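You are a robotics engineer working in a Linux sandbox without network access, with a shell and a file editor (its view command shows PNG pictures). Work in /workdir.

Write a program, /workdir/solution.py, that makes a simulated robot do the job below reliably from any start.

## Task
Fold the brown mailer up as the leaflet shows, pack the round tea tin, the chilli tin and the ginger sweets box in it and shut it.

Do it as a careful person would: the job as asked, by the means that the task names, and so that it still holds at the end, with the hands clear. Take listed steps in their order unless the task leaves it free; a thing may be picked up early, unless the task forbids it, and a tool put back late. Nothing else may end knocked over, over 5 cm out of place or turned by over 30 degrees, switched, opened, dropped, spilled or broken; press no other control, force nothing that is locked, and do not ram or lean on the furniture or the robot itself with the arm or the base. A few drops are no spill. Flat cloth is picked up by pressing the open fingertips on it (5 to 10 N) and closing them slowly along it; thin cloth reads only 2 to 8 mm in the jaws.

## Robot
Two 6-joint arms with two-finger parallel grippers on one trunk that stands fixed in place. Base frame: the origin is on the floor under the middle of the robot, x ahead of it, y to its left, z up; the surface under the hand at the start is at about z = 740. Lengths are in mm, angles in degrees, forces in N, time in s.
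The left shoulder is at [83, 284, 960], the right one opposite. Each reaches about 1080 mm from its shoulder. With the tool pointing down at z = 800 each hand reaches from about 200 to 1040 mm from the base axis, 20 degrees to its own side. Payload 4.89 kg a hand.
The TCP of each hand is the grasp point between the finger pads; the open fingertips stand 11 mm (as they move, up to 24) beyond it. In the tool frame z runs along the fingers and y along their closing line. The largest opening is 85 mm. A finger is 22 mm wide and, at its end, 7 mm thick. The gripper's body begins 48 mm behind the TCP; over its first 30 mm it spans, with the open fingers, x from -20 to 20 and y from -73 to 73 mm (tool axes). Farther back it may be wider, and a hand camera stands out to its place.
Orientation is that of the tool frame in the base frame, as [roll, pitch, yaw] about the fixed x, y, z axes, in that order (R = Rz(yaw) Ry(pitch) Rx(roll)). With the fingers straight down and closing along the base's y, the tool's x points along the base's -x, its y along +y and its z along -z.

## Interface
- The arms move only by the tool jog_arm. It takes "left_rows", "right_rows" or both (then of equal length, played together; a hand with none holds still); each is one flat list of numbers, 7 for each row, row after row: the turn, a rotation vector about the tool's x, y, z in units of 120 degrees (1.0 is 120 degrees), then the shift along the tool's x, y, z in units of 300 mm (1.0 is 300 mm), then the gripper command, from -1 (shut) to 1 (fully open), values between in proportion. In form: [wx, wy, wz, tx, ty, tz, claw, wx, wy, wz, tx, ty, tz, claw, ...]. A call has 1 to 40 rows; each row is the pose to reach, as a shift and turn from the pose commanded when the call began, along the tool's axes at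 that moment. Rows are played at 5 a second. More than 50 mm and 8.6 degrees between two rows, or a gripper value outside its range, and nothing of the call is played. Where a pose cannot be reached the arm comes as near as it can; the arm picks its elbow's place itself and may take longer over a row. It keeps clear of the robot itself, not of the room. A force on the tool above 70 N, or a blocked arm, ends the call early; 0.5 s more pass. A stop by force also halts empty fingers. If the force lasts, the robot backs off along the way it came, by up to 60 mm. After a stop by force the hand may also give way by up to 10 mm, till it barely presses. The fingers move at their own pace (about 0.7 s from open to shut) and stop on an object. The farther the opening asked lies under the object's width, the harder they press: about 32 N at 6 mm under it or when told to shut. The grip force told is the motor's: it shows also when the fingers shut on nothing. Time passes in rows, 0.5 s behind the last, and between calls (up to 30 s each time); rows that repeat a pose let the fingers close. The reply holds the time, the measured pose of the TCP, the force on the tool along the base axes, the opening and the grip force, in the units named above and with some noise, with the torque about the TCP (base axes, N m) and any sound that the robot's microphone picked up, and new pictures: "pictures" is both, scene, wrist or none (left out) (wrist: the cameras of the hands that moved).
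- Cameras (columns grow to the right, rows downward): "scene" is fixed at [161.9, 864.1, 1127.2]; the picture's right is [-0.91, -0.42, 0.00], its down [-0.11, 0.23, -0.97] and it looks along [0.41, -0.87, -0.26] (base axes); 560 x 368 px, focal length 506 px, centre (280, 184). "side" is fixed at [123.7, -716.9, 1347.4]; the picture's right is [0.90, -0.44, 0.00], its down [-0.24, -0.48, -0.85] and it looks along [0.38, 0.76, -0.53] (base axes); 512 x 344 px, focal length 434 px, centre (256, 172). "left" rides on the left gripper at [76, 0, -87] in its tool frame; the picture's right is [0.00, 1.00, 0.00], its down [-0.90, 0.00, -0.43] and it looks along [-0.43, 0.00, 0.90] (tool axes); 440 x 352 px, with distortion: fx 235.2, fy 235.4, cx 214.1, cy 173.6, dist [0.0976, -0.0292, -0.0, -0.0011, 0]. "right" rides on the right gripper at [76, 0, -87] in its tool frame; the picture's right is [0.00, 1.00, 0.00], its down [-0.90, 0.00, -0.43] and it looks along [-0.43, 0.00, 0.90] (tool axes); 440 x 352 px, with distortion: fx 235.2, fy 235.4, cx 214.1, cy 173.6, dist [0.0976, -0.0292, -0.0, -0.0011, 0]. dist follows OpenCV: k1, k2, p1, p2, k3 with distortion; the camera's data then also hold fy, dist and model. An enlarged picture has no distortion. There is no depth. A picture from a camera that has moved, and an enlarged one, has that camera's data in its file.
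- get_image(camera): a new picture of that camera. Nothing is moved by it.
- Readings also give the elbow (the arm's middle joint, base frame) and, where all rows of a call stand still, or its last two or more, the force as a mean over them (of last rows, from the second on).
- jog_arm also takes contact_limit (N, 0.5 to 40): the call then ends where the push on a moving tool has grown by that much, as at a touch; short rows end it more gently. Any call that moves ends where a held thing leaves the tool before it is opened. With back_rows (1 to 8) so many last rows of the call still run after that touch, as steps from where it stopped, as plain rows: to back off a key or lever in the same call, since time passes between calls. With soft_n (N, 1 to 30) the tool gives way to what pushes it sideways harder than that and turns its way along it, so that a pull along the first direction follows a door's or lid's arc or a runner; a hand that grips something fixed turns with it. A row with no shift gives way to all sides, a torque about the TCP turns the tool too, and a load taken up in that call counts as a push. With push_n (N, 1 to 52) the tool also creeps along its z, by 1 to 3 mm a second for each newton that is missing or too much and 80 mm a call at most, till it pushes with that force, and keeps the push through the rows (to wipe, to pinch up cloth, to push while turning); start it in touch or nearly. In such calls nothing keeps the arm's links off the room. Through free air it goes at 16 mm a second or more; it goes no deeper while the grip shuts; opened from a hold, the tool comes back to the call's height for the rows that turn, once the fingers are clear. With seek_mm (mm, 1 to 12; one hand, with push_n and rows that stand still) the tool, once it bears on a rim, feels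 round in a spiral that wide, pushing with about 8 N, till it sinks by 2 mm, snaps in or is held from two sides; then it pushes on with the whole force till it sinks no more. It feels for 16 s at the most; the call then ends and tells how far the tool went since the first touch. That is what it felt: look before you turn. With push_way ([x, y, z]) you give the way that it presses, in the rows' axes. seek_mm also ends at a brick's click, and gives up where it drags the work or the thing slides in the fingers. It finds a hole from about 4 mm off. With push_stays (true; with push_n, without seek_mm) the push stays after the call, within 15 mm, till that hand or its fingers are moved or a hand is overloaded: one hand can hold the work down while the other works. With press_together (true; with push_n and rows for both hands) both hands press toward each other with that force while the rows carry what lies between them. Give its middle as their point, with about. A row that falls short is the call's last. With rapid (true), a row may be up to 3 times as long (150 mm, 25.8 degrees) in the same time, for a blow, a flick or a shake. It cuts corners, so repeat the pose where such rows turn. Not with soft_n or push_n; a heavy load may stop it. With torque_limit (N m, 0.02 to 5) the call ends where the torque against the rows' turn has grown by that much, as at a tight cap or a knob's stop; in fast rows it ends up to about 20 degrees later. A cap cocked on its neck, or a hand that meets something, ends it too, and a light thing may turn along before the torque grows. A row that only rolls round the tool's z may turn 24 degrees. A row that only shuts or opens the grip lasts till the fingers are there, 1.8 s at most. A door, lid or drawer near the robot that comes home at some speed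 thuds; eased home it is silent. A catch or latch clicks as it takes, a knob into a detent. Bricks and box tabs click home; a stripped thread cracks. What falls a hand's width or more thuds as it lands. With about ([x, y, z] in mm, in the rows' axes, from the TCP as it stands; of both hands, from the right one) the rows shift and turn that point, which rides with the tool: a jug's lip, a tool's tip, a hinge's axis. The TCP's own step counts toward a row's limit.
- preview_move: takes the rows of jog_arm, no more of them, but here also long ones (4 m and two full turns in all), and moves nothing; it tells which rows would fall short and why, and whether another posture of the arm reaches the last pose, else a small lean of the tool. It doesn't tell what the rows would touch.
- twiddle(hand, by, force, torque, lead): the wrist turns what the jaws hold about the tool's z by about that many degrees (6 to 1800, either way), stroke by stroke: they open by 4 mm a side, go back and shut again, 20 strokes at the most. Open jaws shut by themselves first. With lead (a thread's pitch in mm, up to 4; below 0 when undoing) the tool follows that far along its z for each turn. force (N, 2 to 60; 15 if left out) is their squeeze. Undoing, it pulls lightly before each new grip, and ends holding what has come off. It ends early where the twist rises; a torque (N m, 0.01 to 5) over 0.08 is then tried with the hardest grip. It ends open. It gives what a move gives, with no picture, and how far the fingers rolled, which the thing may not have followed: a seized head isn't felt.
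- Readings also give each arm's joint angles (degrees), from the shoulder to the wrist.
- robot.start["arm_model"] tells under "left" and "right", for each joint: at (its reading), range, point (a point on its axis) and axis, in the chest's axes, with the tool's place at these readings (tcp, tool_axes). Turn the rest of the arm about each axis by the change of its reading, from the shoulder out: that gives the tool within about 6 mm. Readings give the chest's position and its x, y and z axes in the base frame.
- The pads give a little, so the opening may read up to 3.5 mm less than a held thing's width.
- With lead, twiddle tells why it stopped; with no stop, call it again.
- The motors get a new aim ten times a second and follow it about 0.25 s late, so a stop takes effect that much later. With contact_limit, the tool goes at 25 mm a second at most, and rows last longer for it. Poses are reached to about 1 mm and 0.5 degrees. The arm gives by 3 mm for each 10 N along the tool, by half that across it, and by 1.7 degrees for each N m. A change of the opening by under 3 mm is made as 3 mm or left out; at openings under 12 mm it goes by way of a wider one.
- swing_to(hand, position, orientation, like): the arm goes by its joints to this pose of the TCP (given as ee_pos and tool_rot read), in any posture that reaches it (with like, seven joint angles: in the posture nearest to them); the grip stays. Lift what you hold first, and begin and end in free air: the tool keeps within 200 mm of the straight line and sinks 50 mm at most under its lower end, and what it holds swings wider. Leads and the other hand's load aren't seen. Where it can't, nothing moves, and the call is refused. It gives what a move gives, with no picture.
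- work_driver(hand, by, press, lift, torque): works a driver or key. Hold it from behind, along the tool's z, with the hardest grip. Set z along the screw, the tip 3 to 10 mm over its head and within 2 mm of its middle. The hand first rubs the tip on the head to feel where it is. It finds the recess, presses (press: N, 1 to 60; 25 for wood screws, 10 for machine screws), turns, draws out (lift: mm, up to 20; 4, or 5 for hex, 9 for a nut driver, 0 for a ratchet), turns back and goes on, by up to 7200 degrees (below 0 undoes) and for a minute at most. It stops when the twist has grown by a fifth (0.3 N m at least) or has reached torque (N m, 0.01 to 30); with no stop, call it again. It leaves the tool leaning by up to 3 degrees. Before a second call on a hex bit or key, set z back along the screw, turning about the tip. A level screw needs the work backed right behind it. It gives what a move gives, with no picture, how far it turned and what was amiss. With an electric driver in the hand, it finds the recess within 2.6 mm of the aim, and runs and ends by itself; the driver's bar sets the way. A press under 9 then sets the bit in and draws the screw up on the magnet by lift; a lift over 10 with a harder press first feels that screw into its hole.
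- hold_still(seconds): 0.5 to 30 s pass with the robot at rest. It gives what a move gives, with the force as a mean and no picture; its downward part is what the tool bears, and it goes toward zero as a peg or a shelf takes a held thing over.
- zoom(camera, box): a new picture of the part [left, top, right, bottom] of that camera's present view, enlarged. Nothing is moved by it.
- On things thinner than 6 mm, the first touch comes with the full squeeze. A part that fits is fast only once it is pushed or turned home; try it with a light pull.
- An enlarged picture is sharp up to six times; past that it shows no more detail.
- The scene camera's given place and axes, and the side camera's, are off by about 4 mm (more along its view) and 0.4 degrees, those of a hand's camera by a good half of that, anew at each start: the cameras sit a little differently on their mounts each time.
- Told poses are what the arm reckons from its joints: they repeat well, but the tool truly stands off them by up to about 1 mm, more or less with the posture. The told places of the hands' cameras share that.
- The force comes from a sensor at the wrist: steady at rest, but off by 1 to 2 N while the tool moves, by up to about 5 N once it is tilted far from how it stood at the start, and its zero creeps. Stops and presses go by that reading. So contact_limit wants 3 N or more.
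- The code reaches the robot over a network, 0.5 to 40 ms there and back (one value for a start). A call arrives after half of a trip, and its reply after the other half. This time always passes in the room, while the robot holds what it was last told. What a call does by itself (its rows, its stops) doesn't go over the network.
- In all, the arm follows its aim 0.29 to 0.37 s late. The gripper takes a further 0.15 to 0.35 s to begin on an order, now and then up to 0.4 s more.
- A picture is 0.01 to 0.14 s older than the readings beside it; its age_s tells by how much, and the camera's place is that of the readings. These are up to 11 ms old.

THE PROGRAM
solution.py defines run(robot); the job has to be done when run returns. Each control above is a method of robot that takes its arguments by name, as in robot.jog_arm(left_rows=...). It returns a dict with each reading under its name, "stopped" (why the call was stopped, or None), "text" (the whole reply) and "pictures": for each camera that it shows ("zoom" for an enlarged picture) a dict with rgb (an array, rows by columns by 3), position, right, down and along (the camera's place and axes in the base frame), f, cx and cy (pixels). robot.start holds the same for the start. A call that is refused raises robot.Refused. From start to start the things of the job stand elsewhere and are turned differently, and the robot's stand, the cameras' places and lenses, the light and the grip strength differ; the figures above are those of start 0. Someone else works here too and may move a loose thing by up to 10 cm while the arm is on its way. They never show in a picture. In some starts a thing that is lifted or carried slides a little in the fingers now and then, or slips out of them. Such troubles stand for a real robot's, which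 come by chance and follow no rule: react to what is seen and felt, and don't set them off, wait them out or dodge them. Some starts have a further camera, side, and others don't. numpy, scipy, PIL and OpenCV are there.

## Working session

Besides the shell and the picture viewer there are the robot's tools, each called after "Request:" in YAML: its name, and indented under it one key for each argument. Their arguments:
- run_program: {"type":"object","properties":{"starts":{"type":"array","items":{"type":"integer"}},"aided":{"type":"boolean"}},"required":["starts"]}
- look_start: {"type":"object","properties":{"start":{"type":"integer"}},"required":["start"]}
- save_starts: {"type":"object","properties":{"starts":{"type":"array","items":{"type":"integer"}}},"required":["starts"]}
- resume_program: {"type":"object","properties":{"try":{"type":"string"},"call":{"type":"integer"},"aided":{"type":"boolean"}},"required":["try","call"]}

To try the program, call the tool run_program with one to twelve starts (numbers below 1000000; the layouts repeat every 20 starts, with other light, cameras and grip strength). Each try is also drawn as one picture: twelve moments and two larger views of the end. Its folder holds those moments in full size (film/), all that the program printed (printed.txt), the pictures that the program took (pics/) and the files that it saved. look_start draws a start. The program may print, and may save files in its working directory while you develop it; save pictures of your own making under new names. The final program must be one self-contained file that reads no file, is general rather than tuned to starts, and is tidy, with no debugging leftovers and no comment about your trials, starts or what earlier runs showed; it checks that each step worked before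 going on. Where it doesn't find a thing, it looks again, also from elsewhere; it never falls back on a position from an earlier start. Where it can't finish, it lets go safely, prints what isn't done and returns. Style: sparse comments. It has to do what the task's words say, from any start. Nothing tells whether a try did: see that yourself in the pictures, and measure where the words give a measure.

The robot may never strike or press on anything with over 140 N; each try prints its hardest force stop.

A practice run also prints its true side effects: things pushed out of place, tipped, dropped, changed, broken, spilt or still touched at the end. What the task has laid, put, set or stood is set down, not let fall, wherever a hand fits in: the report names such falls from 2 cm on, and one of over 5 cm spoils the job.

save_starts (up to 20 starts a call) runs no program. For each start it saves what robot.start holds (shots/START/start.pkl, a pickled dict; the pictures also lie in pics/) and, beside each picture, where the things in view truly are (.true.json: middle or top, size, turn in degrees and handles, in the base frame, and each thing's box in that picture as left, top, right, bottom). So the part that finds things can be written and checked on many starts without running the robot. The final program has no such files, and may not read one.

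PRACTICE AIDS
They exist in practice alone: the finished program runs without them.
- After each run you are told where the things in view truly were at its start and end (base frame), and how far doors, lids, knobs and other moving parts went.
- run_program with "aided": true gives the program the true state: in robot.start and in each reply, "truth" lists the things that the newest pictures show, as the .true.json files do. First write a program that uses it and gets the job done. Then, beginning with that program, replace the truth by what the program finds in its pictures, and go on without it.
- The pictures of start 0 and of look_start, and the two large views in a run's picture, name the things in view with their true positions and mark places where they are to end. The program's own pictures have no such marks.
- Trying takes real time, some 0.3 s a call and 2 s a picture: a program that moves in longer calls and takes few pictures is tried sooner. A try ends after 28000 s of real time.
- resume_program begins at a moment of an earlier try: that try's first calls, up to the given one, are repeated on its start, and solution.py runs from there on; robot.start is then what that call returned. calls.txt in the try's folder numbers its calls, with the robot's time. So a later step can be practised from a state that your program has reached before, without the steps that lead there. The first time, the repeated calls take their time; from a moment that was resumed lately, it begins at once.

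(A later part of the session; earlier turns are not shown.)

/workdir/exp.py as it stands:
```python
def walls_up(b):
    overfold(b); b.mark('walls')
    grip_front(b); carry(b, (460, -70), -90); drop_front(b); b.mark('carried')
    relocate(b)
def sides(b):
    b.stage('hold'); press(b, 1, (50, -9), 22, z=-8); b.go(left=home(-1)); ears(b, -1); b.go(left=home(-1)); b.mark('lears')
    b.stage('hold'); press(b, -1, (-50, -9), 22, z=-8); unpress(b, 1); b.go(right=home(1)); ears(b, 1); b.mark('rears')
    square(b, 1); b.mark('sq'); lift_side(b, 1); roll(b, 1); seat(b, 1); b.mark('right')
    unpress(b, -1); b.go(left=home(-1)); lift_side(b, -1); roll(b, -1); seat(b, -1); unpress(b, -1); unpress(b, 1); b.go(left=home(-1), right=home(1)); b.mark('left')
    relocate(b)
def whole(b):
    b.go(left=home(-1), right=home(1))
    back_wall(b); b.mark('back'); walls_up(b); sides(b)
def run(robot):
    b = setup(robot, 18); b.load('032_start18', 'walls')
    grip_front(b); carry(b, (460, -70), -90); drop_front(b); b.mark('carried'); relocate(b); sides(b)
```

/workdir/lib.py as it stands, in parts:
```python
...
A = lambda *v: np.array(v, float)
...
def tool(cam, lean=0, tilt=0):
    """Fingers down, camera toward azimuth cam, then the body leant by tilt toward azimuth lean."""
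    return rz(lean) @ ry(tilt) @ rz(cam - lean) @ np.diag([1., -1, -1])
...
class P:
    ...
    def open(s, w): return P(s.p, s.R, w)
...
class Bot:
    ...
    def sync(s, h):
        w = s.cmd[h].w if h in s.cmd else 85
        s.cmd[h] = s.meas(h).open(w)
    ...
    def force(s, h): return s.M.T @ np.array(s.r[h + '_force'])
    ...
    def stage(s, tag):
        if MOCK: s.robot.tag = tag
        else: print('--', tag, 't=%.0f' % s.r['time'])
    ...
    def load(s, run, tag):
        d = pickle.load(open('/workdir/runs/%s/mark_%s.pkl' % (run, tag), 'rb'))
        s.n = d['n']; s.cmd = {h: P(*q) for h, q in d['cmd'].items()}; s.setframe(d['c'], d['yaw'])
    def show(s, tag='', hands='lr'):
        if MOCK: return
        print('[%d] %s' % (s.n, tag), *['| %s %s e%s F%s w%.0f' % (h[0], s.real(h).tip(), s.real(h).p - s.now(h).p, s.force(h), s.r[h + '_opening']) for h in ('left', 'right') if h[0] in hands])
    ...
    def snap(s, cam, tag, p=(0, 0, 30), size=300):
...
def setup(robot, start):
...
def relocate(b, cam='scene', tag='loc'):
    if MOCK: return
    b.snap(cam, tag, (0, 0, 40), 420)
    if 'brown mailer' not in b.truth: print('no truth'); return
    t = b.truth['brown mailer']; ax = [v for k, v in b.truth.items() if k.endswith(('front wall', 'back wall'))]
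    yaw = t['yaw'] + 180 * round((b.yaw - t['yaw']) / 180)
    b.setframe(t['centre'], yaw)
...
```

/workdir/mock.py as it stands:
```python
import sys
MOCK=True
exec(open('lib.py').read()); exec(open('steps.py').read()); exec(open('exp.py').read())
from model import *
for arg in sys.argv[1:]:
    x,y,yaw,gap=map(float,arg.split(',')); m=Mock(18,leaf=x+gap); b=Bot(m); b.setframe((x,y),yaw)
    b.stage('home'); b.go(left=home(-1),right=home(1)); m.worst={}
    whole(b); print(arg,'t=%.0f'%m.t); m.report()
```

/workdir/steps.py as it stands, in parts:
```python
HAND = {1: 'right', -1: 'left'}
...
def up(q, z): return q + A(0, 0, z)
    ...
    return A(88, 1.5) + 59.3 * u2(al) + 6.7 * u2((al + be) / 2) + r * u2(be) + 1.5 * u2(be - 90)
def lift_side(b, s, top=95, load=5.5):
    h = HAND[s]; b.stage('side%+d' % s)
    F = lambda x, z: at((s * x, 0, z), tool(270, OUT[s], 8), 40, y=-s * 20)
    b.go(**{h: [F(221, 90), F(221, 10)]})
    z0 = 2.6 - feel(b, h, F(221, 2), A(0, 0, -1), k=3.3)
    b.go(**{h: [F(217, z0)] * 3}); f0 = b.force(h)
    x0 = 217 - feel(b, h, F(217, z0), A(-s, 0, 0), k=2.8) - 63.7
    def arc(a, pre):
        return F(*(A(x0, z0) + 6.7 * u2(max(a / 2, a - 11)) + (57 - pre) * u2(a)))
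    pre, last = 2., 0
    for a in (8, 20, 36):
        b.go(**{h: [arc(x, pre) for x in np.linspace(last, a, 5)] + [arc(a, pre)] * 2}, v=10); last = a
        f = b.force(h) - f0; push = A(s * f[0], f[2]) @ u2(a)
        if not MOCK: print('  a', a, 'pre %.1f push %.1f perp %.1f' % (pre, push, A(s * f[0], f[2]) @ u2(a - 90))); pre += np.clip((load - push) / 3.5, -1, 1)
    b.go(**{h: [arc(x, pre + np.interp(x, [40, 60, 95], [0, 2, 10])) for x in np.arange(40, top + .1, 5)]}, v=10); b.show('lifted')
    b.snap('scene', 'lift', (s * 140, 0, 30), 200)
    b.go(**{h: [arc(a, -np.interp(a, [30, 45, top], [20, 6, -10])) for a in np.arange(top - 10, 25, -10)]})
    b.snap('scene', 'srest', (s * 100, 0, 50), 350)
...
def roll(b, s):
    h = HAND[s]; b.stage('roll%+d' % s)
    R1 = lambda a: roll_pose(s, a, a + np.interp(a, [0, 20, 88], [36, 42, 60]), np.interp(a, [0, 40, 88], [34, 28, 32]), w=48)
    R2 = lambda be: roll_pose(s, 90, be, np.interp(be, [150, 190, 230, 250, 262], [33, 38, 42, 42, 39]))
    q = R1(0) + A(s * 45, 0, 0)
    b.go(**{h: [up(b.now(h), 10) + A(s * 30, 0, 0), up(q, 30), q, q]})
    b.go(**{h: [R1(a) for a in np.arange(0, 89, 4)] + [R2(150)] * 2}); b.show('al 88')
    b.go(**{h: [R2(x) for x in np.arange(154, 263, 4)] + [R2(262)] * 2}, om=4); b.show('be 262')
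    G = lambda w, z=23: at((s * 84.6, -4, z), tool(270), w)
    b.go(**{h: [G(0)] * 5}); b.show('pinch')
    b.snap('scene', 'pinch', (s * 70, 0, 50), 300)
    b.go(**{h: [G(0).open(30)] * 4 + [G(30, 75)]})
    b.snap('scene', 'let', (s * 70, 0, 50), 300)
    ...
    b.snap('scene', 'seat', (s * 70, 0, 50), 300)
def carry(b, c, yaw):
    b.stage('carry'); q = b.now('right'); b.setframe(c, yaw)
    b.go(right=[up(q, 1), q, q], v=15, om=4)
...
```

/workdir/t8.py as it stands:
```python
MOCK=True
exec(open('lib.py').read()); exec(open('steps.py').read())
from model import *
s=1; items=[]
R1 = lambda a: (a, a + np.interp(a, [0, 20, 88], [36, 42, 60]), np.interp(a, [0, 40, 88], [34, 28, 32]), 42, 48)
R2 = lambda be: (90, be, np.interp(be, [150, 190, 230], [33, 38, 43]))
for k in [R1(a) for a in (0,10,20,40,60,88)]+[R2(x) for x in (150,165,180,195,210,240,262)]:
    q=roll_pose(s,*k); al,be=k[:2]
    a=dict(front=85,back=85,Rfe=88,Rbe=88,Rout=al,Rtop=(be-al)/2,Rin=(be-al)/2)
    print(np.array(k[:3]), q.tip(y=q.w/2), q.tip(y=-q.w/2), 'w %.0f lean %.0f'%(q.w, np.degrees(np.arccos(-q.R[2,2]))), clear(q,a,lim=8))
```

```bash
cd /workdir; python3 - <<'E'
s=open('steps.py').read()
s=s.replace("def lift_side(b, s, top=95, load=5.5)","def lift_side(b, s, top=80, load=5)").replace("np.interp(x, [40, 60, 95], [0, 2, 10])","np.interp(x, [45, 80], [0, 3.5])").replace("[20, 6, -10]","[20, 6, -5]")
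s=s.replace("a + np.interp(a, [0, 20, 88], [36, 42, 60]), np.interp(a, [0, 40, 88], [34, 28, 32])","a + np.interp(a, [0, 40, 88], [54, 54, 60]), np.interp(a, [0, 25, 60, 88], [15, 15, 25, 32])")
s=s.replace("q = R1(0) + A(s * 45, 0, 0)","q = R1(0) + A(s * 62, 0, 0)").replace("up(q, 30), q, q]})","up(q, 30), q, q + A(-s * 30, 0, 0), q + A(-s * 50, 0, 0)]})")
open('steps.py','w').write(s)
s=open('exp.py').read().replace("(460, -70)","(475, -140)")
open('exp.py','w').write(s)
E
sed -i 's/^R1 = .*/R1 = lambda a: (a, a + np.interp(a, [0, 40, 88], [54, 54, 60]), np.interp(a, [0, 25, 60, 88], [15, 15, 25, 32]), 42, 48)/' t8.py; python3 t8.py | head -6;  python3 mock.py 400,-130,-90,330
```

```text
[0.0 54.0 15.0] [175.4 -4.0 6.6] [175.4 -4.0 6.6] w 0 lean 42 {'table': 2.2, 'Rin': 0.5}
[10.0 64.0 15.0] [171.5 -4.0 22.0] [178.1 -4.0 16.0] w 9 lean 42 {'Rin': 3.3}
[20.0 74.0 15.0] [164.6 -4.0 36.2] [187.1 -4.0 16.0] w 30 lean 42 {'Rin': 2.8}
[40.0 94.0 19.3] [142.9 -4.0 63.4] [178.6 -4.0 31.3] w 48 lean 42 {'Rin': 2.1}
[60.0 116.5 25.0] [112.4 -4.0 81.7] [148.1 -4.0 49.5] w 48 lean 42 {'Rin': 1.1}
[88.0 148.0 32.0] [60.6 -4.0 84.9] [96.3 -4.0 52.8] w 48 lean 42 {'Rout': 5.0, 'Rin': 0.0}
400,-130,-90,330 t=350
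   unpin      pair 35 hand/hand
   ear+1-1    lim 6 r2 | self 47 r:upper/w2
   roll+1     pair 37 hand/hand
```

Request:
resume_program:
  try: "032_start18"
  call: 40
  aided: true

```text
start 18: the program ran to its end; ended at 400 s after 96 calls; force stops 0; side effects: none; picture: runs/037_start18/film.png
truly, at the start (base frame, mm): brown mailer middle [460.0, -147.0, 741.0], turned -88.0 degrees; round tea tin middle [468.0, 153.0, 751.0], turned 128.0 degrees; brown mailer inside top [464.0, -147.0, 743.0], turned -88.0 degrees; chilli tin middle [572.0, 208.0, 752.0], turned 128.0 degrees; ginger sweets box middle [619.0, 106.0, 750.0], turned -68.0 degrees; brown mailer right back ear middle [546.0, -253.0, 741.0], turned to 0.0 degrees (shut 90.0, open 0.0); brown mailer right lid wing middle [629.0, -240.0, 741.0], turned to 0.0 degrees (shut 90.0, open 0.0); brown mailer right outer wall middle [464.0, -265.0, 741.0], turned to -0.0 degrees (shut 90.0, open 0.0); brown mailer right wall top middle [465.0, -298.0, 741.0], turned to 0.0 degrees (shut 90.0, open 0.0); brown mailer right inner wall middle [467.0, -330.0, 741.0], turned to 0.0 degrees (shut 90.0, open 0.0); brown mailer back wall middle [543.0, -144.0, 741.0], turned to -0.0 degrees (shut 90.0, open 0.0); brown mailer lid middle [625.0, -141.0, 741.0], turned to -0.0 degrees (shut 90.0, open 0.0); brown mailer right front ear middle [382.0, -259.0, 741.0], turned to -0.0 degrees (shut 90.0, open 0.0); brown mailer tuck flap middle [703.0, -138.0, 741.0], turned to -0.0 degrees (shut 90.0, open 0.0); brown mailer front wall middle [377.0, -150.0, 741.0], turned to 0.0 degrees (shut 90.0, open 0.0); mailer leaflet middle [864.0, -226.0, 873.0], turned -85.0 degrees
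truly, at the end (base frame, mm): brown mailer middle [479.0, -146.0, 741.0], turned -90.0 degrees; round tea tin middle [467.0, 107.0, 751.0], turned 128.0 degrees; brown mailer inside top [483.0, -146.0, 743.0], turned -90.0 degrees; chilli tin middle [572.0, 208.0, 752.0], turned 128.0 degrees; ginger sweets box middle [619.0, 106.0, 750.0], turned -68.0 degrees; brown mailer right lid wing middle [541.0, -245.0, 853.0], turned to 0.2 degrees (shut 90.0, open 0.0); brown mailer left lid wing middle [542.0, -48.0, 853.0], turned to 0.1 degrees (shut 90.0, open 0.0); brown mailer left wall top middle [479.0, -21.0, 791.0], turned to 44.4 degrees (shut 90.0, open 0.0); brown mailer left inner wall middle [479.0, -48.0, 805.0], turned to 63.0 degrees (shut 90.0, open 0.0); brown mailer right wall top middle [479.0, -231.0, 802.0], turned to 69.6 degrees (shut 90.0, open 0.0); brown mailer left outer wall middle [479.0, -39.0, 765.0], turned to 51.1 degrees (shut 90.0, open 0.0); brown mailer right outer wall middle [479.0, -234.0, 771.0], turned to 89.8 degrees (shut 90.0, open 0.0); brown mailer right inner wall middle [479.0, -227.0, 774.0], turned to 108.4 degrees (shut 90.0, open 0.0); brown mailer right front ear middle [447.0, -231.0, 771.0], turned to 89.5 degrees (shut 90.0, open 0.0); brown mailer right back ear middle [511.0, -231.0, 771.0], turned to 89.5 degrees (shut 90.0, open 0.0); brown mailer left front ear middle [447.0, -61.0, 771.0], turned to 89.0 degrees (shut 90.0, open 0.0)
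truly, parts that move: brown mailer right back ear turns from 90 (shut) to 0 (open) degrees: 0 at the start, -7.9 to 148.2 on the way, 89.5 at the end; brown mailer right lid wing turns from 90 (shut) to 0 (open) degrees: 0 at the start, 0 to 0.3 on the way, 0.2 at the end; brown mailer right outer wall turns from 90 (shut) to 0 (open) degrees: -0 at the start, -0.1 to 90.4 on the way, 89.8 at the end; brown mailer right wall top turns from 90 (shut) to 0 (open) degrees: 0 at the start, 0 to 88.9 on the way, 69.6 at the end; brown mailer right inner wall turns from 90 (shut) to 0 (open) degrees: 0 at the start, 0 to 109.2 on the way, 108.4 at the end; brown mailer back wall turns from 90 (shut) to 0 (open) degrees: -0 at the start, -0 to 85.9 on the way, 85.9 at the end; brown mailer lid turns from 90 (shut) to 0 (open) degrees: -0 at the start, -1.3 to 0.9 on the way, -1.1 at the end; brown mailer right front ear turns from 90 (shut) to 0 (open) degrees: -0 at the start, -10.5 to 155.1 on the way, 89.5 at the end
```

```bash
cd /workdir; ./L | cut -c1-230 | sed 's/Ltop -\?1, //; s/Linner 1, //; s/ tilt 0//; s/ e\[[^]]*\]//g' | tail -n +22; ./M 5 0.5
```

```text
-- square t=278
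[73] back | l [-38.5 -7.0 6.8] F[-1.5 -2.4 24.9] w0 | r [70.7 84.1 38.6] F[1.2 1.6 3.7] w0
[74] front | l [-38.5 -6.8 6.5] F[-1.6 -1.8 24.4] w0 | r [65.2 -90.8 91.8] F[-0.2 -0.4 0.4] w0
   <75 sq> box [0.0 2.0 1.0] yaw 0, back 86, front 88, Lback ear 91, Lfront ear 91, lid -1, Rback ear 88, Rfront ear 93
MARK sq 75
-- side+1 t=290
   feel: cmd 4.0 f 6.5 -> 2.0, real 1.8
   feel: cmd 8.0 f 6.1 -> 5.8, real 6.2
  a 8 pre 2.0 push 3.7 perp 0.4
  a 20 pre 2.4 push 5.9 perp 1.3
  a 36 pre 2.1 push 5.4 perp 2.6
[89] lifted | l [-38.6 -6.5 6.5] F[-1.6 -1.4 24.4] w0 | r [141.4 0.7 65.1] F[4.9 -2.1 12.9] w41
   <90 lift> box [0.0 2.0 1.0] yaw 0, back 86, front 88, Lback ear 91, Lfront ear 91, Rback ear 88, Rfront ear 93, Rinner 21, Rtop 58
   <92 srest> box [0.0 2.0 1.0] yaw 0, back 86, front 88, Lback ear 91, Lfront ear 91, lid -1, Rinner 6, Rtop 27
-- roll+1 t=314
[94] al 88 | l [-38.5 -6.4 6.5] F[-1.5 -1.5 24.7] w0 | r [72.7 -3.6 67.5] F[3.3 2.2 3.4] w47
[95] be 262 | l [-38.6 -6.3 6.5] F[-1.3 -0.8 24.1] w0 | r [80.4 -3.1 25.5] F[0.2 -0.8 9.9] w20
[96] pinch | l [-38.6 -6.3 6.5] F[-1.6 -0.9 24.3] w0 | r [82.6 -3.0 26.0] F[-2.6 0.9 8.8] w16
   <97 pinch> box [0.0 2.0 1.0] yaw 0, back 86, front 88, Lback ear 91, Lfront ear 91, Rback ear 89, Rfront ear 89, Rinner 93, Router 89, Rtop 77
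   <99 let> box [0.0 2.0 1.0] yaw 0, back 86, front 88, Lback ear 91, Lfront ear 91, Rback ear 90, Rfront ear 90, Rinner 109, Router 90, Rtop 69
-- seat+1 t=334
[101] seated | l [-38.6 -6.3 6.5] F[-1.3 -0.8 23.9] w0 | r [76.6 -2.6 62.0] F[-3.7 -5.1 24.0] w0
   <102 seat> box [0.0 2.0 1.0] yaw 0, back 86, front 88, Lback ear 91, Lfront ear 91, Rback ear 90, Rfront ear 90, Rinner 109, Router 90, Rtop 70
MARK right 102
-- side-1 t=342
   feel: cmd 2.0 f 3.3 -> 1.0, real 1.2
   feel: cmd 12.0 f 6.4 -> 9.7, real 10.4
  a 8 pre 2.0 push 5.1 perp 0.8
  a 20 pre 2.0 push 6.5 perp 1.3
  a 36 pre 1.5 push 5.3 perp 2.0
[119] lifted | l [-135.1 0.8 64.0] F[-2.6 -1.3 7.0] w40 | r [78.3 -1.9 61.1] F[0.8 -0.6 19.9] w0
   <120 lift> box [4.0 3.0 1.0] yaw 0, Lback ear 91, Lfront ear 91, Linner 55, Ltop 29, Rback ear 90, Rfront ear 90, Rinner 109, Router 90, Rtop 70
   <122 srest> box [4.0 3.0 1.0] yaw 0, front 88, Linner 24, Ltop 13, lid -1, Rback ear 90, Rfront ear 90, Rinner 109, Router 90, Rtop 70
-- roll-1 t=369
[124] al 88 | l [-72.3 -3.3 67.2] F[-2.0 -0.1 -0.4] w47 | r [78.2 -1.7 61.1] F[1.2 -0.6 20.4] w0
[125] be 262 | l [-78.9 -3.0 23.8] F[5.7 -1.5 4.4] w16 | r [77.7 -1.6 61.1] F[-0.2 -0.3 19.9] w0
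[126] pinch | l [-82.8 -2.9 24.2] F[3.1 0.7 4.6] w9 | r [76.4 -1.6 61.1] F[-2.7 -0.4 19.9] w0
   <127 pinch> box [3.0 3.0 1.0] yaw 0, Lback ear 90, Lfront ear 90, Linner 110, Louter 90, Ltop 70, Rback ear 90, Rfront ear 90, Rinner 108, Router 90, Rtop 70
   <129 let> box [3.0 3.0 2.0] yaw 0, Lback ear 90, Lfront ear 90, Linner 109, Louter 90, Ltop 69, Rback ear 90, Rfront ear 90, Rinner 108, Router 90, Rtop 70
-- seat-1 t=389
[131] seated | l [-75.8 -3.1 61.8] F[0.7 -4.6 19.6] w0 | r [76.7 -1.5 60.9] F[-2.6 0.6 19.2] w0
   <132 seat> box [3.0 3.0 1.0] yaw 0, Lback ear 90, Lfront ear 89, Linner 69, Louter 59, Ltop 49, Rback ear 90, Rfront ear 90, Rinner 108, Router 90, Rtop 70
MARK left 135
   <136 loc> box [4.0 3.0 1.0] yaw 0, Lfront ear 89, Linner 63, Louter 51, Ltop 44, Rback ear 90, Rfront ear 90, Rinner 108, Router 90, Rtop 70
```

```bash
cd /workdir; python3 - <<'E'
s=open('steps.py').read()
a=s.index("    G = lambda w, z=23: at((s * 84.6"); z=s.index('def carry')
s=s[:a]+'''    b.snap('scene', 'be262', (s * 70, 0, 50), 300)
    G = lambda x, z, w=12.5: at((s * x, -4, z), tool(270), w)
    b.go(**{h: [G(83.5, 27)] * 4}); b.show('loose'); f0 = b.force(h); x = 85
    for i in range(6):
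        x += 1.5; b.go(**{h: [G(x, 27)] * 3}); f = s * (f0 - b.force(h))[0]; b.show('x %.1f' % x); b.snap('scene', 'x', (s * 70, 0, 50), 300)
        if f > 8: break
    for z in (23, 19, 15, 11):
        b.go(**{h: [G(x, z)] * 3}, v=3); b.show('z %.1f' % z); b.snap('scene', 'z', (s * 70, 0, 50), 300)
    b.go(**{h: [G(84.6, 11)] * 3}, v=3); b.show('in'); b.snap('scene', 'in', (s * 70, 0, 50), 300)
    b.go(**{h: [G(84.6, 14, 30)] * 4 + [G(84.6, 75, 30)]})
    b.snap('scene', 'let', (s * 70, 0, 50), 300)
def seat(b, s):
    h = HAND[s]; b.stage('seat%+d' % s)
    S = lambda z: at((s * 84.6, -4, z), tool(270), 0)
    b.go(**{h: [S(75)] * 4 + [S(66)]}); b.go(**{h: [S(54)] * 3}, v=4); b.show('seated')
    b.snap('scene', 'seat', (s * 70, 0, 50), 300)
'''+s[z:]
s=s.replace("np.interp(be, [150, 190, 230, 250, 262], [33, 38, 42, 42, 39])","np.interp(be, [150, 190, 220, 245, 262], [33, 40, 44, 41, 35])")
open('steps.py','w').write(s)
s=open('exp.py').read()
s=s[:s.index('def run(robot)')]+'''def run(robot):
    b = setup(robot, 18); b.load('037_start18', 'right'); b.n = 122; b.sync('left'); b.cmd['left'].w = 40
    relocate(b); roll(b, -1); seat(b, -1)
'''
open('exp.py','w').write(s)
E
```

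```text
(no output)
```

Request:
resume_program:
  try: "037_start18"
  call: 122
  aided: true

```text
start 18: the program ran to its end; ended at 407 s after 28 calls; force stops 0; side effects: parcel right inner is still touched; parcel left inner is still touched; parcel right roll is still touched; picture: runs/038_start18/film.png
truly, at the start (base frame, mm): brown mailer middle [460.0, -147.0, 741.0], turned -88.0 degrees; round tea tin middle [468.0, 153.0, 751.0], turned 128.0 degrees; brown mailer inside top [464.0, -147.0, 743.0], turned -88.0 degrees; chilli tin middle [572.0, 208.0, 752.0], turned 128.0 degrees; ginger sweets box middle [619.0, 106.0, 750.0], turned -68.0 degrees; brown mailer right back ear middle [546.0, -253.0, 741.0], turned to 0.0 degrees (shut 90.0, open 0.0); brown mailer right lid wing middle [629.0, -240.0, 741.0], turned to 0.0 degrees (shut 90.0, open 0.0); brown mailer right outer wall middle [464.0, -265.0, 741.0], turned to -0.0 degrees (shut 90.0, open 0.0); brown mailer right wall top middle [465.0, -298.0, 741.0], turned to 0.0 degrees (shut 90.0, open 0.0); brown mailer right inner wall middle [467.0, -330.0, 741.0], turned to 0.0 degrees (shut 90.0, open 0.0); brown mailer back wall middle [543.0, -144.0, 741.0], turned to -0.0 degrees (shut 90.0, open 0.0); brown mailer lid middle [625.0, -141.0, 741.0], turned to -0.0 degrees (shut 90.0, open 0.0); brown mailer right front ear middle [382.0, -259.0, 741.0], turned to -0.0 degrees (shut 90.0, open 0.0); brown mailer tuck flap middle [703.0, -138.0, 741.0], turned to -0.0 degrees (shut 90.0, open 0.0); brown mailer front wall middle [377.0, -150.0, 741.0], turned to 0.0 degrees (shut 90.0, open 0.0); mailer leaflet middle [864.0, -226.0, 873.0], turned -85.0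 degrees
truly, at the end (base frame, mm): brown mailer middle [479.0, -145.0, 741.0], turned -90.0 degrees; round tea tin middle [468.0, 153.0, 751.0], turned 128.0 degrees; brown mailer inside top [483.0, -145.0, 743.0], turned -90.0 degrees; chilli tin middle [572.0, 208.0, 752.0], turned 128.0 degrees; ginger sweets box middle [619.0, 106.0, 750.0], turned -68.0 degrees; brown mailer right wall top middle [479.0, -230.0, 802.0], turned to 69.8 degrees (shut 90.0, open 0.0); brown mailer left inner wall middle [478.0, -48.0, 798.0], turned to 83.6 degrees (shut 90.0, open 0.0); brown mailer right inner wall middle [479.0, -226.0, 774.0], turned to 108.0 degrees (shut 90.0, open 0.0); brown mailer right outer wall middle [479.0, -233.0, 771.0], turned to 89.8 degrees (shut 90.0, open 0.0); brown mailer left wall top middle [478.0, -20.0, 791.0], turned to 37.1 degrees (shut 90.0, open 0.0); brown mailer right front ear middle [447.0, -230.0, 771.0], turned to 89.5 degrees (shut 90.0, open 0.0); brown mailer left front ear middle [447.0, -60.0, 771.0], turned to 89.0 degrees (shut 90.0, open 0.0); brown mailer right back ear middle [511.0, -230.0, 771.0], turned to 89.5 degrees (shut 90.0, open 0.0); brown mailer left back ear middle [511.0, -61.0, 771.0], turned to 92.0 degrees (shut 90.0, open 0.0); brown mailer left outer wall middle [478.0, -38.0, 765.0], turned to 51.5 degrees (shut 90.0, open 0.0); brown mailer left lid wing middle [542.0, -46.0, 853.0], turned to 0.1 degrees (shut 90.0, open 0.0)
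truly, parts that move: brown mailer right back ear turns from 90 (shut) to 0 (open) degrees: 0 at the start, -7.9 to 148.2 on the way, 89.5 at the end; brown mailer right lid wing turns from 90 (shut) to 0 (open) degrees: 0 at the start, 0 to 0.3 on the way, 0.2 at the end; brown mailer right outer wall turns from 90 (shut) to 0 (open) degrees: -0 at the start, -0.1 to 90.4 on the way, 89.8 at the end; brown mailer right wall top turns from 90 (shut) to 0 (open) degrees: 0 at the start, 0 to 88.9 on the way, 69.8 at the end; brown mailer right inner wall turns from 90 (shut) to 0 (open) degrees: 0 at the start, 0 to 109.2 on the way, 108 at the end; brown mailer back wall turns from 90 (shut) to 0 (open) degrees: -0 at the start, -0 to 85.8 on the way, 85.8 at the end; brown mailer lid turns from 90 (shut) to 0 (open) degrees: -0 at the start, -1.3 to 0.9 on the way, -1.1 at the end; brown mailer right front ear turns from 90 (shut) to 0 (open) degrees: -0 at the start, -10.5 to 155.1 on the way, 89.5 at the end
```

```bash
cd /workdir; ./L | cut -c1-230 | sed -E 's/ tilt 0//; s/\| r .*//; s/, R[a-z ]+ -?[0-9]+//g; s/, L[a-z]+ ear [0-9]+//g'
```

```text
/workdir/runs/038_start18
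   <123 loc> box [4.0 3.0 1.0] yaw 0, front 88, Linner 24, Ltop 13, lid -1
-- roll-1 t=369
[125] al 88 | l [-73.3 -4.1 67.5] e[-0.3 -0.1 0.3] F[-2.3 -0.3 -0.7] w47 
[126] be 262 | l [-82.6 -3.9 26.7] e[-0.4 0.1 -0.1] F[-1.8 1.3 0.3] w14 
   <127 be262> box [0.0 0.0 1.0] yaw 0, Linner 111, Louter 90, Ltop 59
[128] loose | l [-84.0 -3.7 26.7] e[-0.4 0.3 -0.3] F[-1.4 0.7 0.3] w12 
  [129] ['stopped in row 3 (left hand): the held thing left the tool; the commanded pose is now the measured one']
[130] x 86.5 | l [-86.1 -4.0 26.9] e[0.4 0.0 -0.1] F[2.8 -1.0 -0.1] w12 
   <131 x> box [0.0 0.0 2.0] yaw 0, Linner 120, Louter 90, Ltop 58
[132] x 88.0 | l [-87.2 -3.9 26.8] e[0.8 0.1 -0.2] F[4.2 -0.2 -0.3] w12 
   <133 x> box [0.0 0.0 2.0] yaw 0, Linner 120, Louter 90, Ltop 59
[134] x 89.5 | l [-87.6 -4.4 27.0] e[1.8 -0.4 0.0] F[7.7 0.3 -0.7] w12 
   <135 x> box [-1.0 0.0 2.0] yaw 0, Linner 120, Louter 90, Ltop 60
[136] z 23.0 | l [-87.4 -4.0 25.6] e[2.0 -0.0 2.6] F[6.1 -1.2 3.9] w12 
   <137 z> box [-1.0 0.0 1.0] yaw 0, Linner 119, Louter 90, Ltop 60
[138] z 19.0 | l [-87.6 -3.7 21.5] e[1.8 0.3 2.5] F[6.4 -0.1 4.7] w12 
   <139 z> box [-1.0 0.0 1.0] yaw 0, Linner 119, Louter 90, Ltop 61
[140] z 15.0 | l [-87.9 -3.5 17.1] e[1.5 0.5 2.1] F[6.0 -0.3 4.9] w12 
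   <141 z> box [-1.0 0.0 1.0] yaw 0, Linner 119, Louter 90, Ltop 61
[142] z 11.0 | l [-87.8 -3.5 13.6] e[1.6 0.5 2.6] F[6.1 -0.1 5.2] w12 
   <143 z> box [-1.0 0.0 1.0] yaw 0, Linner 119, Louter 90, Ltop 61
[144] in | l [-85.0 -3.5 11.2] e[-0.4 0.5 0.2] F[-0.9 1.1 0.7] w12 
   <145 in> box [-1.0 0.0 2.0] yaw 0, Linner 118, Louter 90, Ltop 58
   <147 let> box [-1.0 0.0 3.0] yaw 0 tilt 1, Linner 73, Louter 60, Ltop 34
-- seat-1 t=403
[149] seated | l [-83.9 -3.9 61.7] e[0.6 0.1 7.7] F[-0.2 -4.6 18.0] w0 
   <150 seat> box [-1.0 0.0 1.0] yaw 0, Linner 84, Louter 52, Ltop 37
```

```bash
cd /workdir && ls && cat lib.py
```

```text
L
M
exp.py
geo.py
h.py
kin.py
lay.py
lib.py
mock.py
model.py
mont.py
pics
rect.py
res.pkl
runs
shots
solution.py
start0
steps.py
t1.py
t2.py
t3.py
t4.py
t5.py
t6.py
t7.py
t8.py
t9.py
tab.py
v
import re, numpy as np, pickle, time, json, os
from scipy.spatial.transform import Rotation as Rot
from PIL import Image
np.set_printoptions(precision=1, suppress=True, linewidth=200, formatter={'float': lambda x: '%.1f' % x})
MOCK = globals().get('MOCK', False)
_log = open('log.txt', 'a') if not MOCK else None
if _log:
    import builtins
    def print(*a): builtins.print(*a, file=_log, flush=True)
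A = lambda *v: np.array(v, float)
def rx(a): return Rot.from_euler('x', a, degrees=True).as_matrix()
def ry(a): return Rot.from_euler('y', a, degrees=True).as_matrix()
def rz(a): return Rot.from_euler('z', a, degrees=True).as_matrix()
def sind(a): return np.sin(np.radians(a))
def cosd(a): return np.cos(np.radians(a))
def tool(cam, lean=0, tilt=0):
    """Fingers down, camera toward azimuth cam, then the body leant by tilt toward azimuth lean."""
    return rz(lean) @ ry(tilt) @ rz(cam - lean) @ np.diag([1., -1, -1])
def reach(w):
    return 11 + np.sqrt(57.5**2 - (37 - (85 - w) / 2)**2) - 44
class P:
    def __init__(s, p, R, w): s.p, s.R, s.w = np.array(p, float), np.array(R, float), float(w)
    def __add__(s, d): return P(s.p + d, s.R, s.w)
    def open(s, w): return P(s.p, s.R, w)
    def tip(s, x=0, y=0, z=0): return s.p + s.R @ A(x, y, reach(s.w) + z)
def at(p, R, w=0, x=0, y=0, z=0):
    return P(np.array(p, float) - R @ A(x, y, reach(w) + z), R, w)
def mix(a, b, t):
    v = Rot.from_matrix(a.R.T @ b.R).as_rotvec()
    return P(a.p + (b.p - a.p) * t, a.R @ Rot.from_rotvec(v * t).as_matrix(), a.w + (b.w - a.w) * t)
def nrows(a, b, v, om):
    return int(np.ceil(max(np.linalg.norm(b.p - a.p) / v, np.degrees(Rot.from_matrix(a.R.T @ b.R).magnitude()) / om, 1e-3)))
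class Bot:
    def __init__(s, robot):
        s.robot = robot; s.r = robot.start; s.cmd = {}; s.n = 0
        s.c, s.M = np.zeros(3), np.eye(3)
        for h in ('left', 'right'): s.sync(h); s.cmd[h].w = min(85, max(0, s.r[h + '_opening']))
    def setframe(s, c, yaw): s.c, s.M, s.yaw = A(c[0], c[1], 740), rz(yaw), yaw
    def meas(s, h): return P(s.r[h + '_ee_pos'], Rot.from_euler('xyz', s.r[h + '_tool_rot'], degrees=True).as_matrix(), s.r[h + '_opening'])
    def sync(s, h):
        w = s.cmd[h].w if h in s.cmd else 85
        s.cmd[h] = s.meas(h).open(w)
    def W(s, q): return P(s.c + s.M @ q.p, s.M @ q.R, q.w)
    def Lc(s, q): return P(s.M.T @ (q.p - s.c), s.M.T @ q.R, q.w)
    def now(s, h): return s.Lc(s.cmd[h])
    def real(s, h): return s.Lc(s.meas(h))
    def force(s, h): return s.M.T @ np.array(s.r[h + '_force'])
    def rows(s, h, seq):
        c = s.cmd[h]; out = []
        for q in seq:
            out += list(Rot.from_matrix(c.R.T @ q.R).as_rotvec(degrees=True) / 120) + list(c.R.T @ (q.p - c.p) / 300) + [min(1, max(-1, q.w / 42.5 - 1))]
        return [float(x) for x in out]
    def go(s, left=None, right=None, v=30, om=7, **kw):
        ways = {h: [s.W(q) for q in (w if isinstance(w, list) else [w])] for h, w in (('left', left), ('right', right)) if w is not None}
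        n = max(len(w) for w in ways.values())
        seq = {h: [] for h in ways}; last = {h: s.cmd[h] for h in ways}
        for i in range(n):
            nxt = {h: w[min(i, len(w) - 1)] for h, w in ways.items()}
            k = max(nrows(last[h], nxt[h], v, om) for h in ways)
            for h in ways: seq[h] += [mix(last[h], nxt[h], j / k) for j in range(1, k + 1)]
            last = nxt
        while seq:
            aim = dict(s.cmd); part = {h: q[:40] for h, q in seq.items()}; done = len(next(iter(part.values())))
            s.r = s.robot.jog_arm(**{h + '_rows': s.rows(h, q) for h, q in part.items()}, **kw); s.n += 1
            for h in part: s.cmd[h] = part[h][-1]
            extra = [l for l in s.r['text'].split('\n') if not l.startswith(('time', 'left_', 'right_', 'chest', 'left joints', 'right joints', 'stops so far'))]
            if not MOCK and (extra or s.r["stopped"]) and "as was asked" not in s.r["text"]: print('  [%d]' % s.n, extra or s.r['stopped'])
            if s.r['stopped'] or 'out of reach' in s.r['text']:
                for h in s.cmd:
                    if s.r['stopped'] or h + ' hand out of reach' in s.r['text']: s.sync(h)
                if 'held thing left' not in s.r['text']: return False
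                done = int(re.search(r'in row (\d+)', s.r['text']).group(1)) - 1
                for h in aim:
                    if h not in seq: seq[h] = [aim[h]] * len(next(iter(seq.values())))
            seq = {h: q[done:] for h, q in seq.items() if q[done:]}
        return True
    def wait(s, t=0.5): s.r = s.robot.hold_still(seconds=t); s.n += 1
    def stage(s, tag):
        if MOCK: s.robot.tag = tag
        else: print('--', tag, 't=%.0f' % s.r['time'])
    def mark(s, tag):
        if MOCK: return
        pickle.dump(dict(n=s.n, cmd={h: (q.p, q.R, q.w) for h, q in s.cmd.items()}, c=s.c, yaw=s.yaw), open('mark_%s.pkl' % tag, 'wb')); print('MARK', tag, s.n)
    def load(s, run, tag):
        d = pickle.load(open('/workdir/runs/%s/mark_%s.pkl' % (run, tag), 'rb'))
        s.n = d['n']; s.cmd = {h: P(*q) for h, q in d['cmd'].items()}; s.setframe(d['c'], d['yaw'])
    def show(s, tag='', hands='lr'):
        if MOCK: return
        print('[%d] %s' % (s.n, tag), *['| %s %s e%s F%s w%.0f' % (h[0], s.real(h).tip(), s.real(h).p - s.now(h).p, s.force(h), s.r[h + '_opening']) for h in ('left', 'right') if h[0] in hands])
    def campose(s, cam):
        if cam in ('left', 'right'):
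            q = s.meas(cam); ax = lambda *v: q.R @ A(*v)
            return dict(position=q.p + ax(76, 0, -87), right=ax(0, 1, 0), down=ax(-.9028, 0, -.4301), along=ax(-.4301, 0, .9028), f=235, cx=214, cy=174, size=(440, 352))
        p = s.fixed[cam]; return p
    def snap(s, cam, tag, p=(0, 0, 30), size=300):
        if MOCK: return
        c = s.campose(cam); d = s.c + s.M @ A(*p) - c['position']; z = d @ c['along']
        u, v = c['f'] * d @ c['right'] / z + c['cx'], c['f'] * d @ c['down'] / z + c['cy']
        Wd, Ht = c['size']; a = min(Wd / 2, c['f'] * size / z / 2); b = a * Ht / Wd
        u = min(max(u, a), Wd - a); v = min(max(v, b), Ht - b)
        r = s.robot.zoom(camera=cam, box=[int(u - a), int(v - b), int(u + a), int(v + b)]); s.n += 1
        os.makedirs('s', exist_ok=True)
        Image.fromarray(r['pictures']['zoom']['rgb']).save('s/%03d_%s_%s.png' % (s.n, tag, cam))
        s.truth = {t['name']: t for t in r.get('truth', [])}
        o = []
        for k, t in sorted(s.truth.items()):
            if 'now' in t: o.append('%s %.0f' % (k[13:].replace('right ', 'R').replace('left ', 'L').replace(' wall', '').replace('wall ', ''), t['now']))
            elif k == 'brown mailer': o.insert(0, 'box %s yaw %.0f tilt %s' % (s.M.T @ (A(*t['centre']) - s.c), t['yaw'] - s.yaw, t['tilt']))
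        print('   <%d %s>' % (s.n, tag), ', '.join(x for x in o if not x.endswith((' 0', ' -0')) or x.startswith('box')))
        return r
def setup(robot, start):
    b = Bot(robot)
    d = pickle.load(open('/workdir/shots/%d/start.pkl' % start, 'rb'))
    b.fixed = {k: dict(p, size=p['rgb'].shape[1::-1]) for k, p in d['pictures'].items() if k in ('scene', 'side')}
    T = {}
    for k in d['pictures']:
        for t in json.load(open('/workdir/shots/%d/pics/000_%s.true.json' % (start, k)))['things']: T[t['name']] = t
    c = A(*T['brown mailer']['centre']); v = A(*T['brown mailer tuck flap']['centre']) - c
    b.setframe(c, np.degrees(np.arctan2(v[1], v[0])) - 90); b.T = T
    return b
def relocate(b, cam='scene', tag='loc'):
    if MOCK: return
    b.snap(cam, tag, (0, 0, 40), 420)
    if 'brown mailer' not in b.truth: print('no truth'); return
    t = b.truth['brown mailer']; ax = [v for k, v in b.truth.items() if k.endswith(('front wall', 'back wall'))]
    yaw = t['yaw'] + 180 * round((b.yaw - t['yaw']) / 180)
    b.setframe(t['centre'], yaw)
def ang(b, name): return b.truth['brown mailer ' + name]['now']
```

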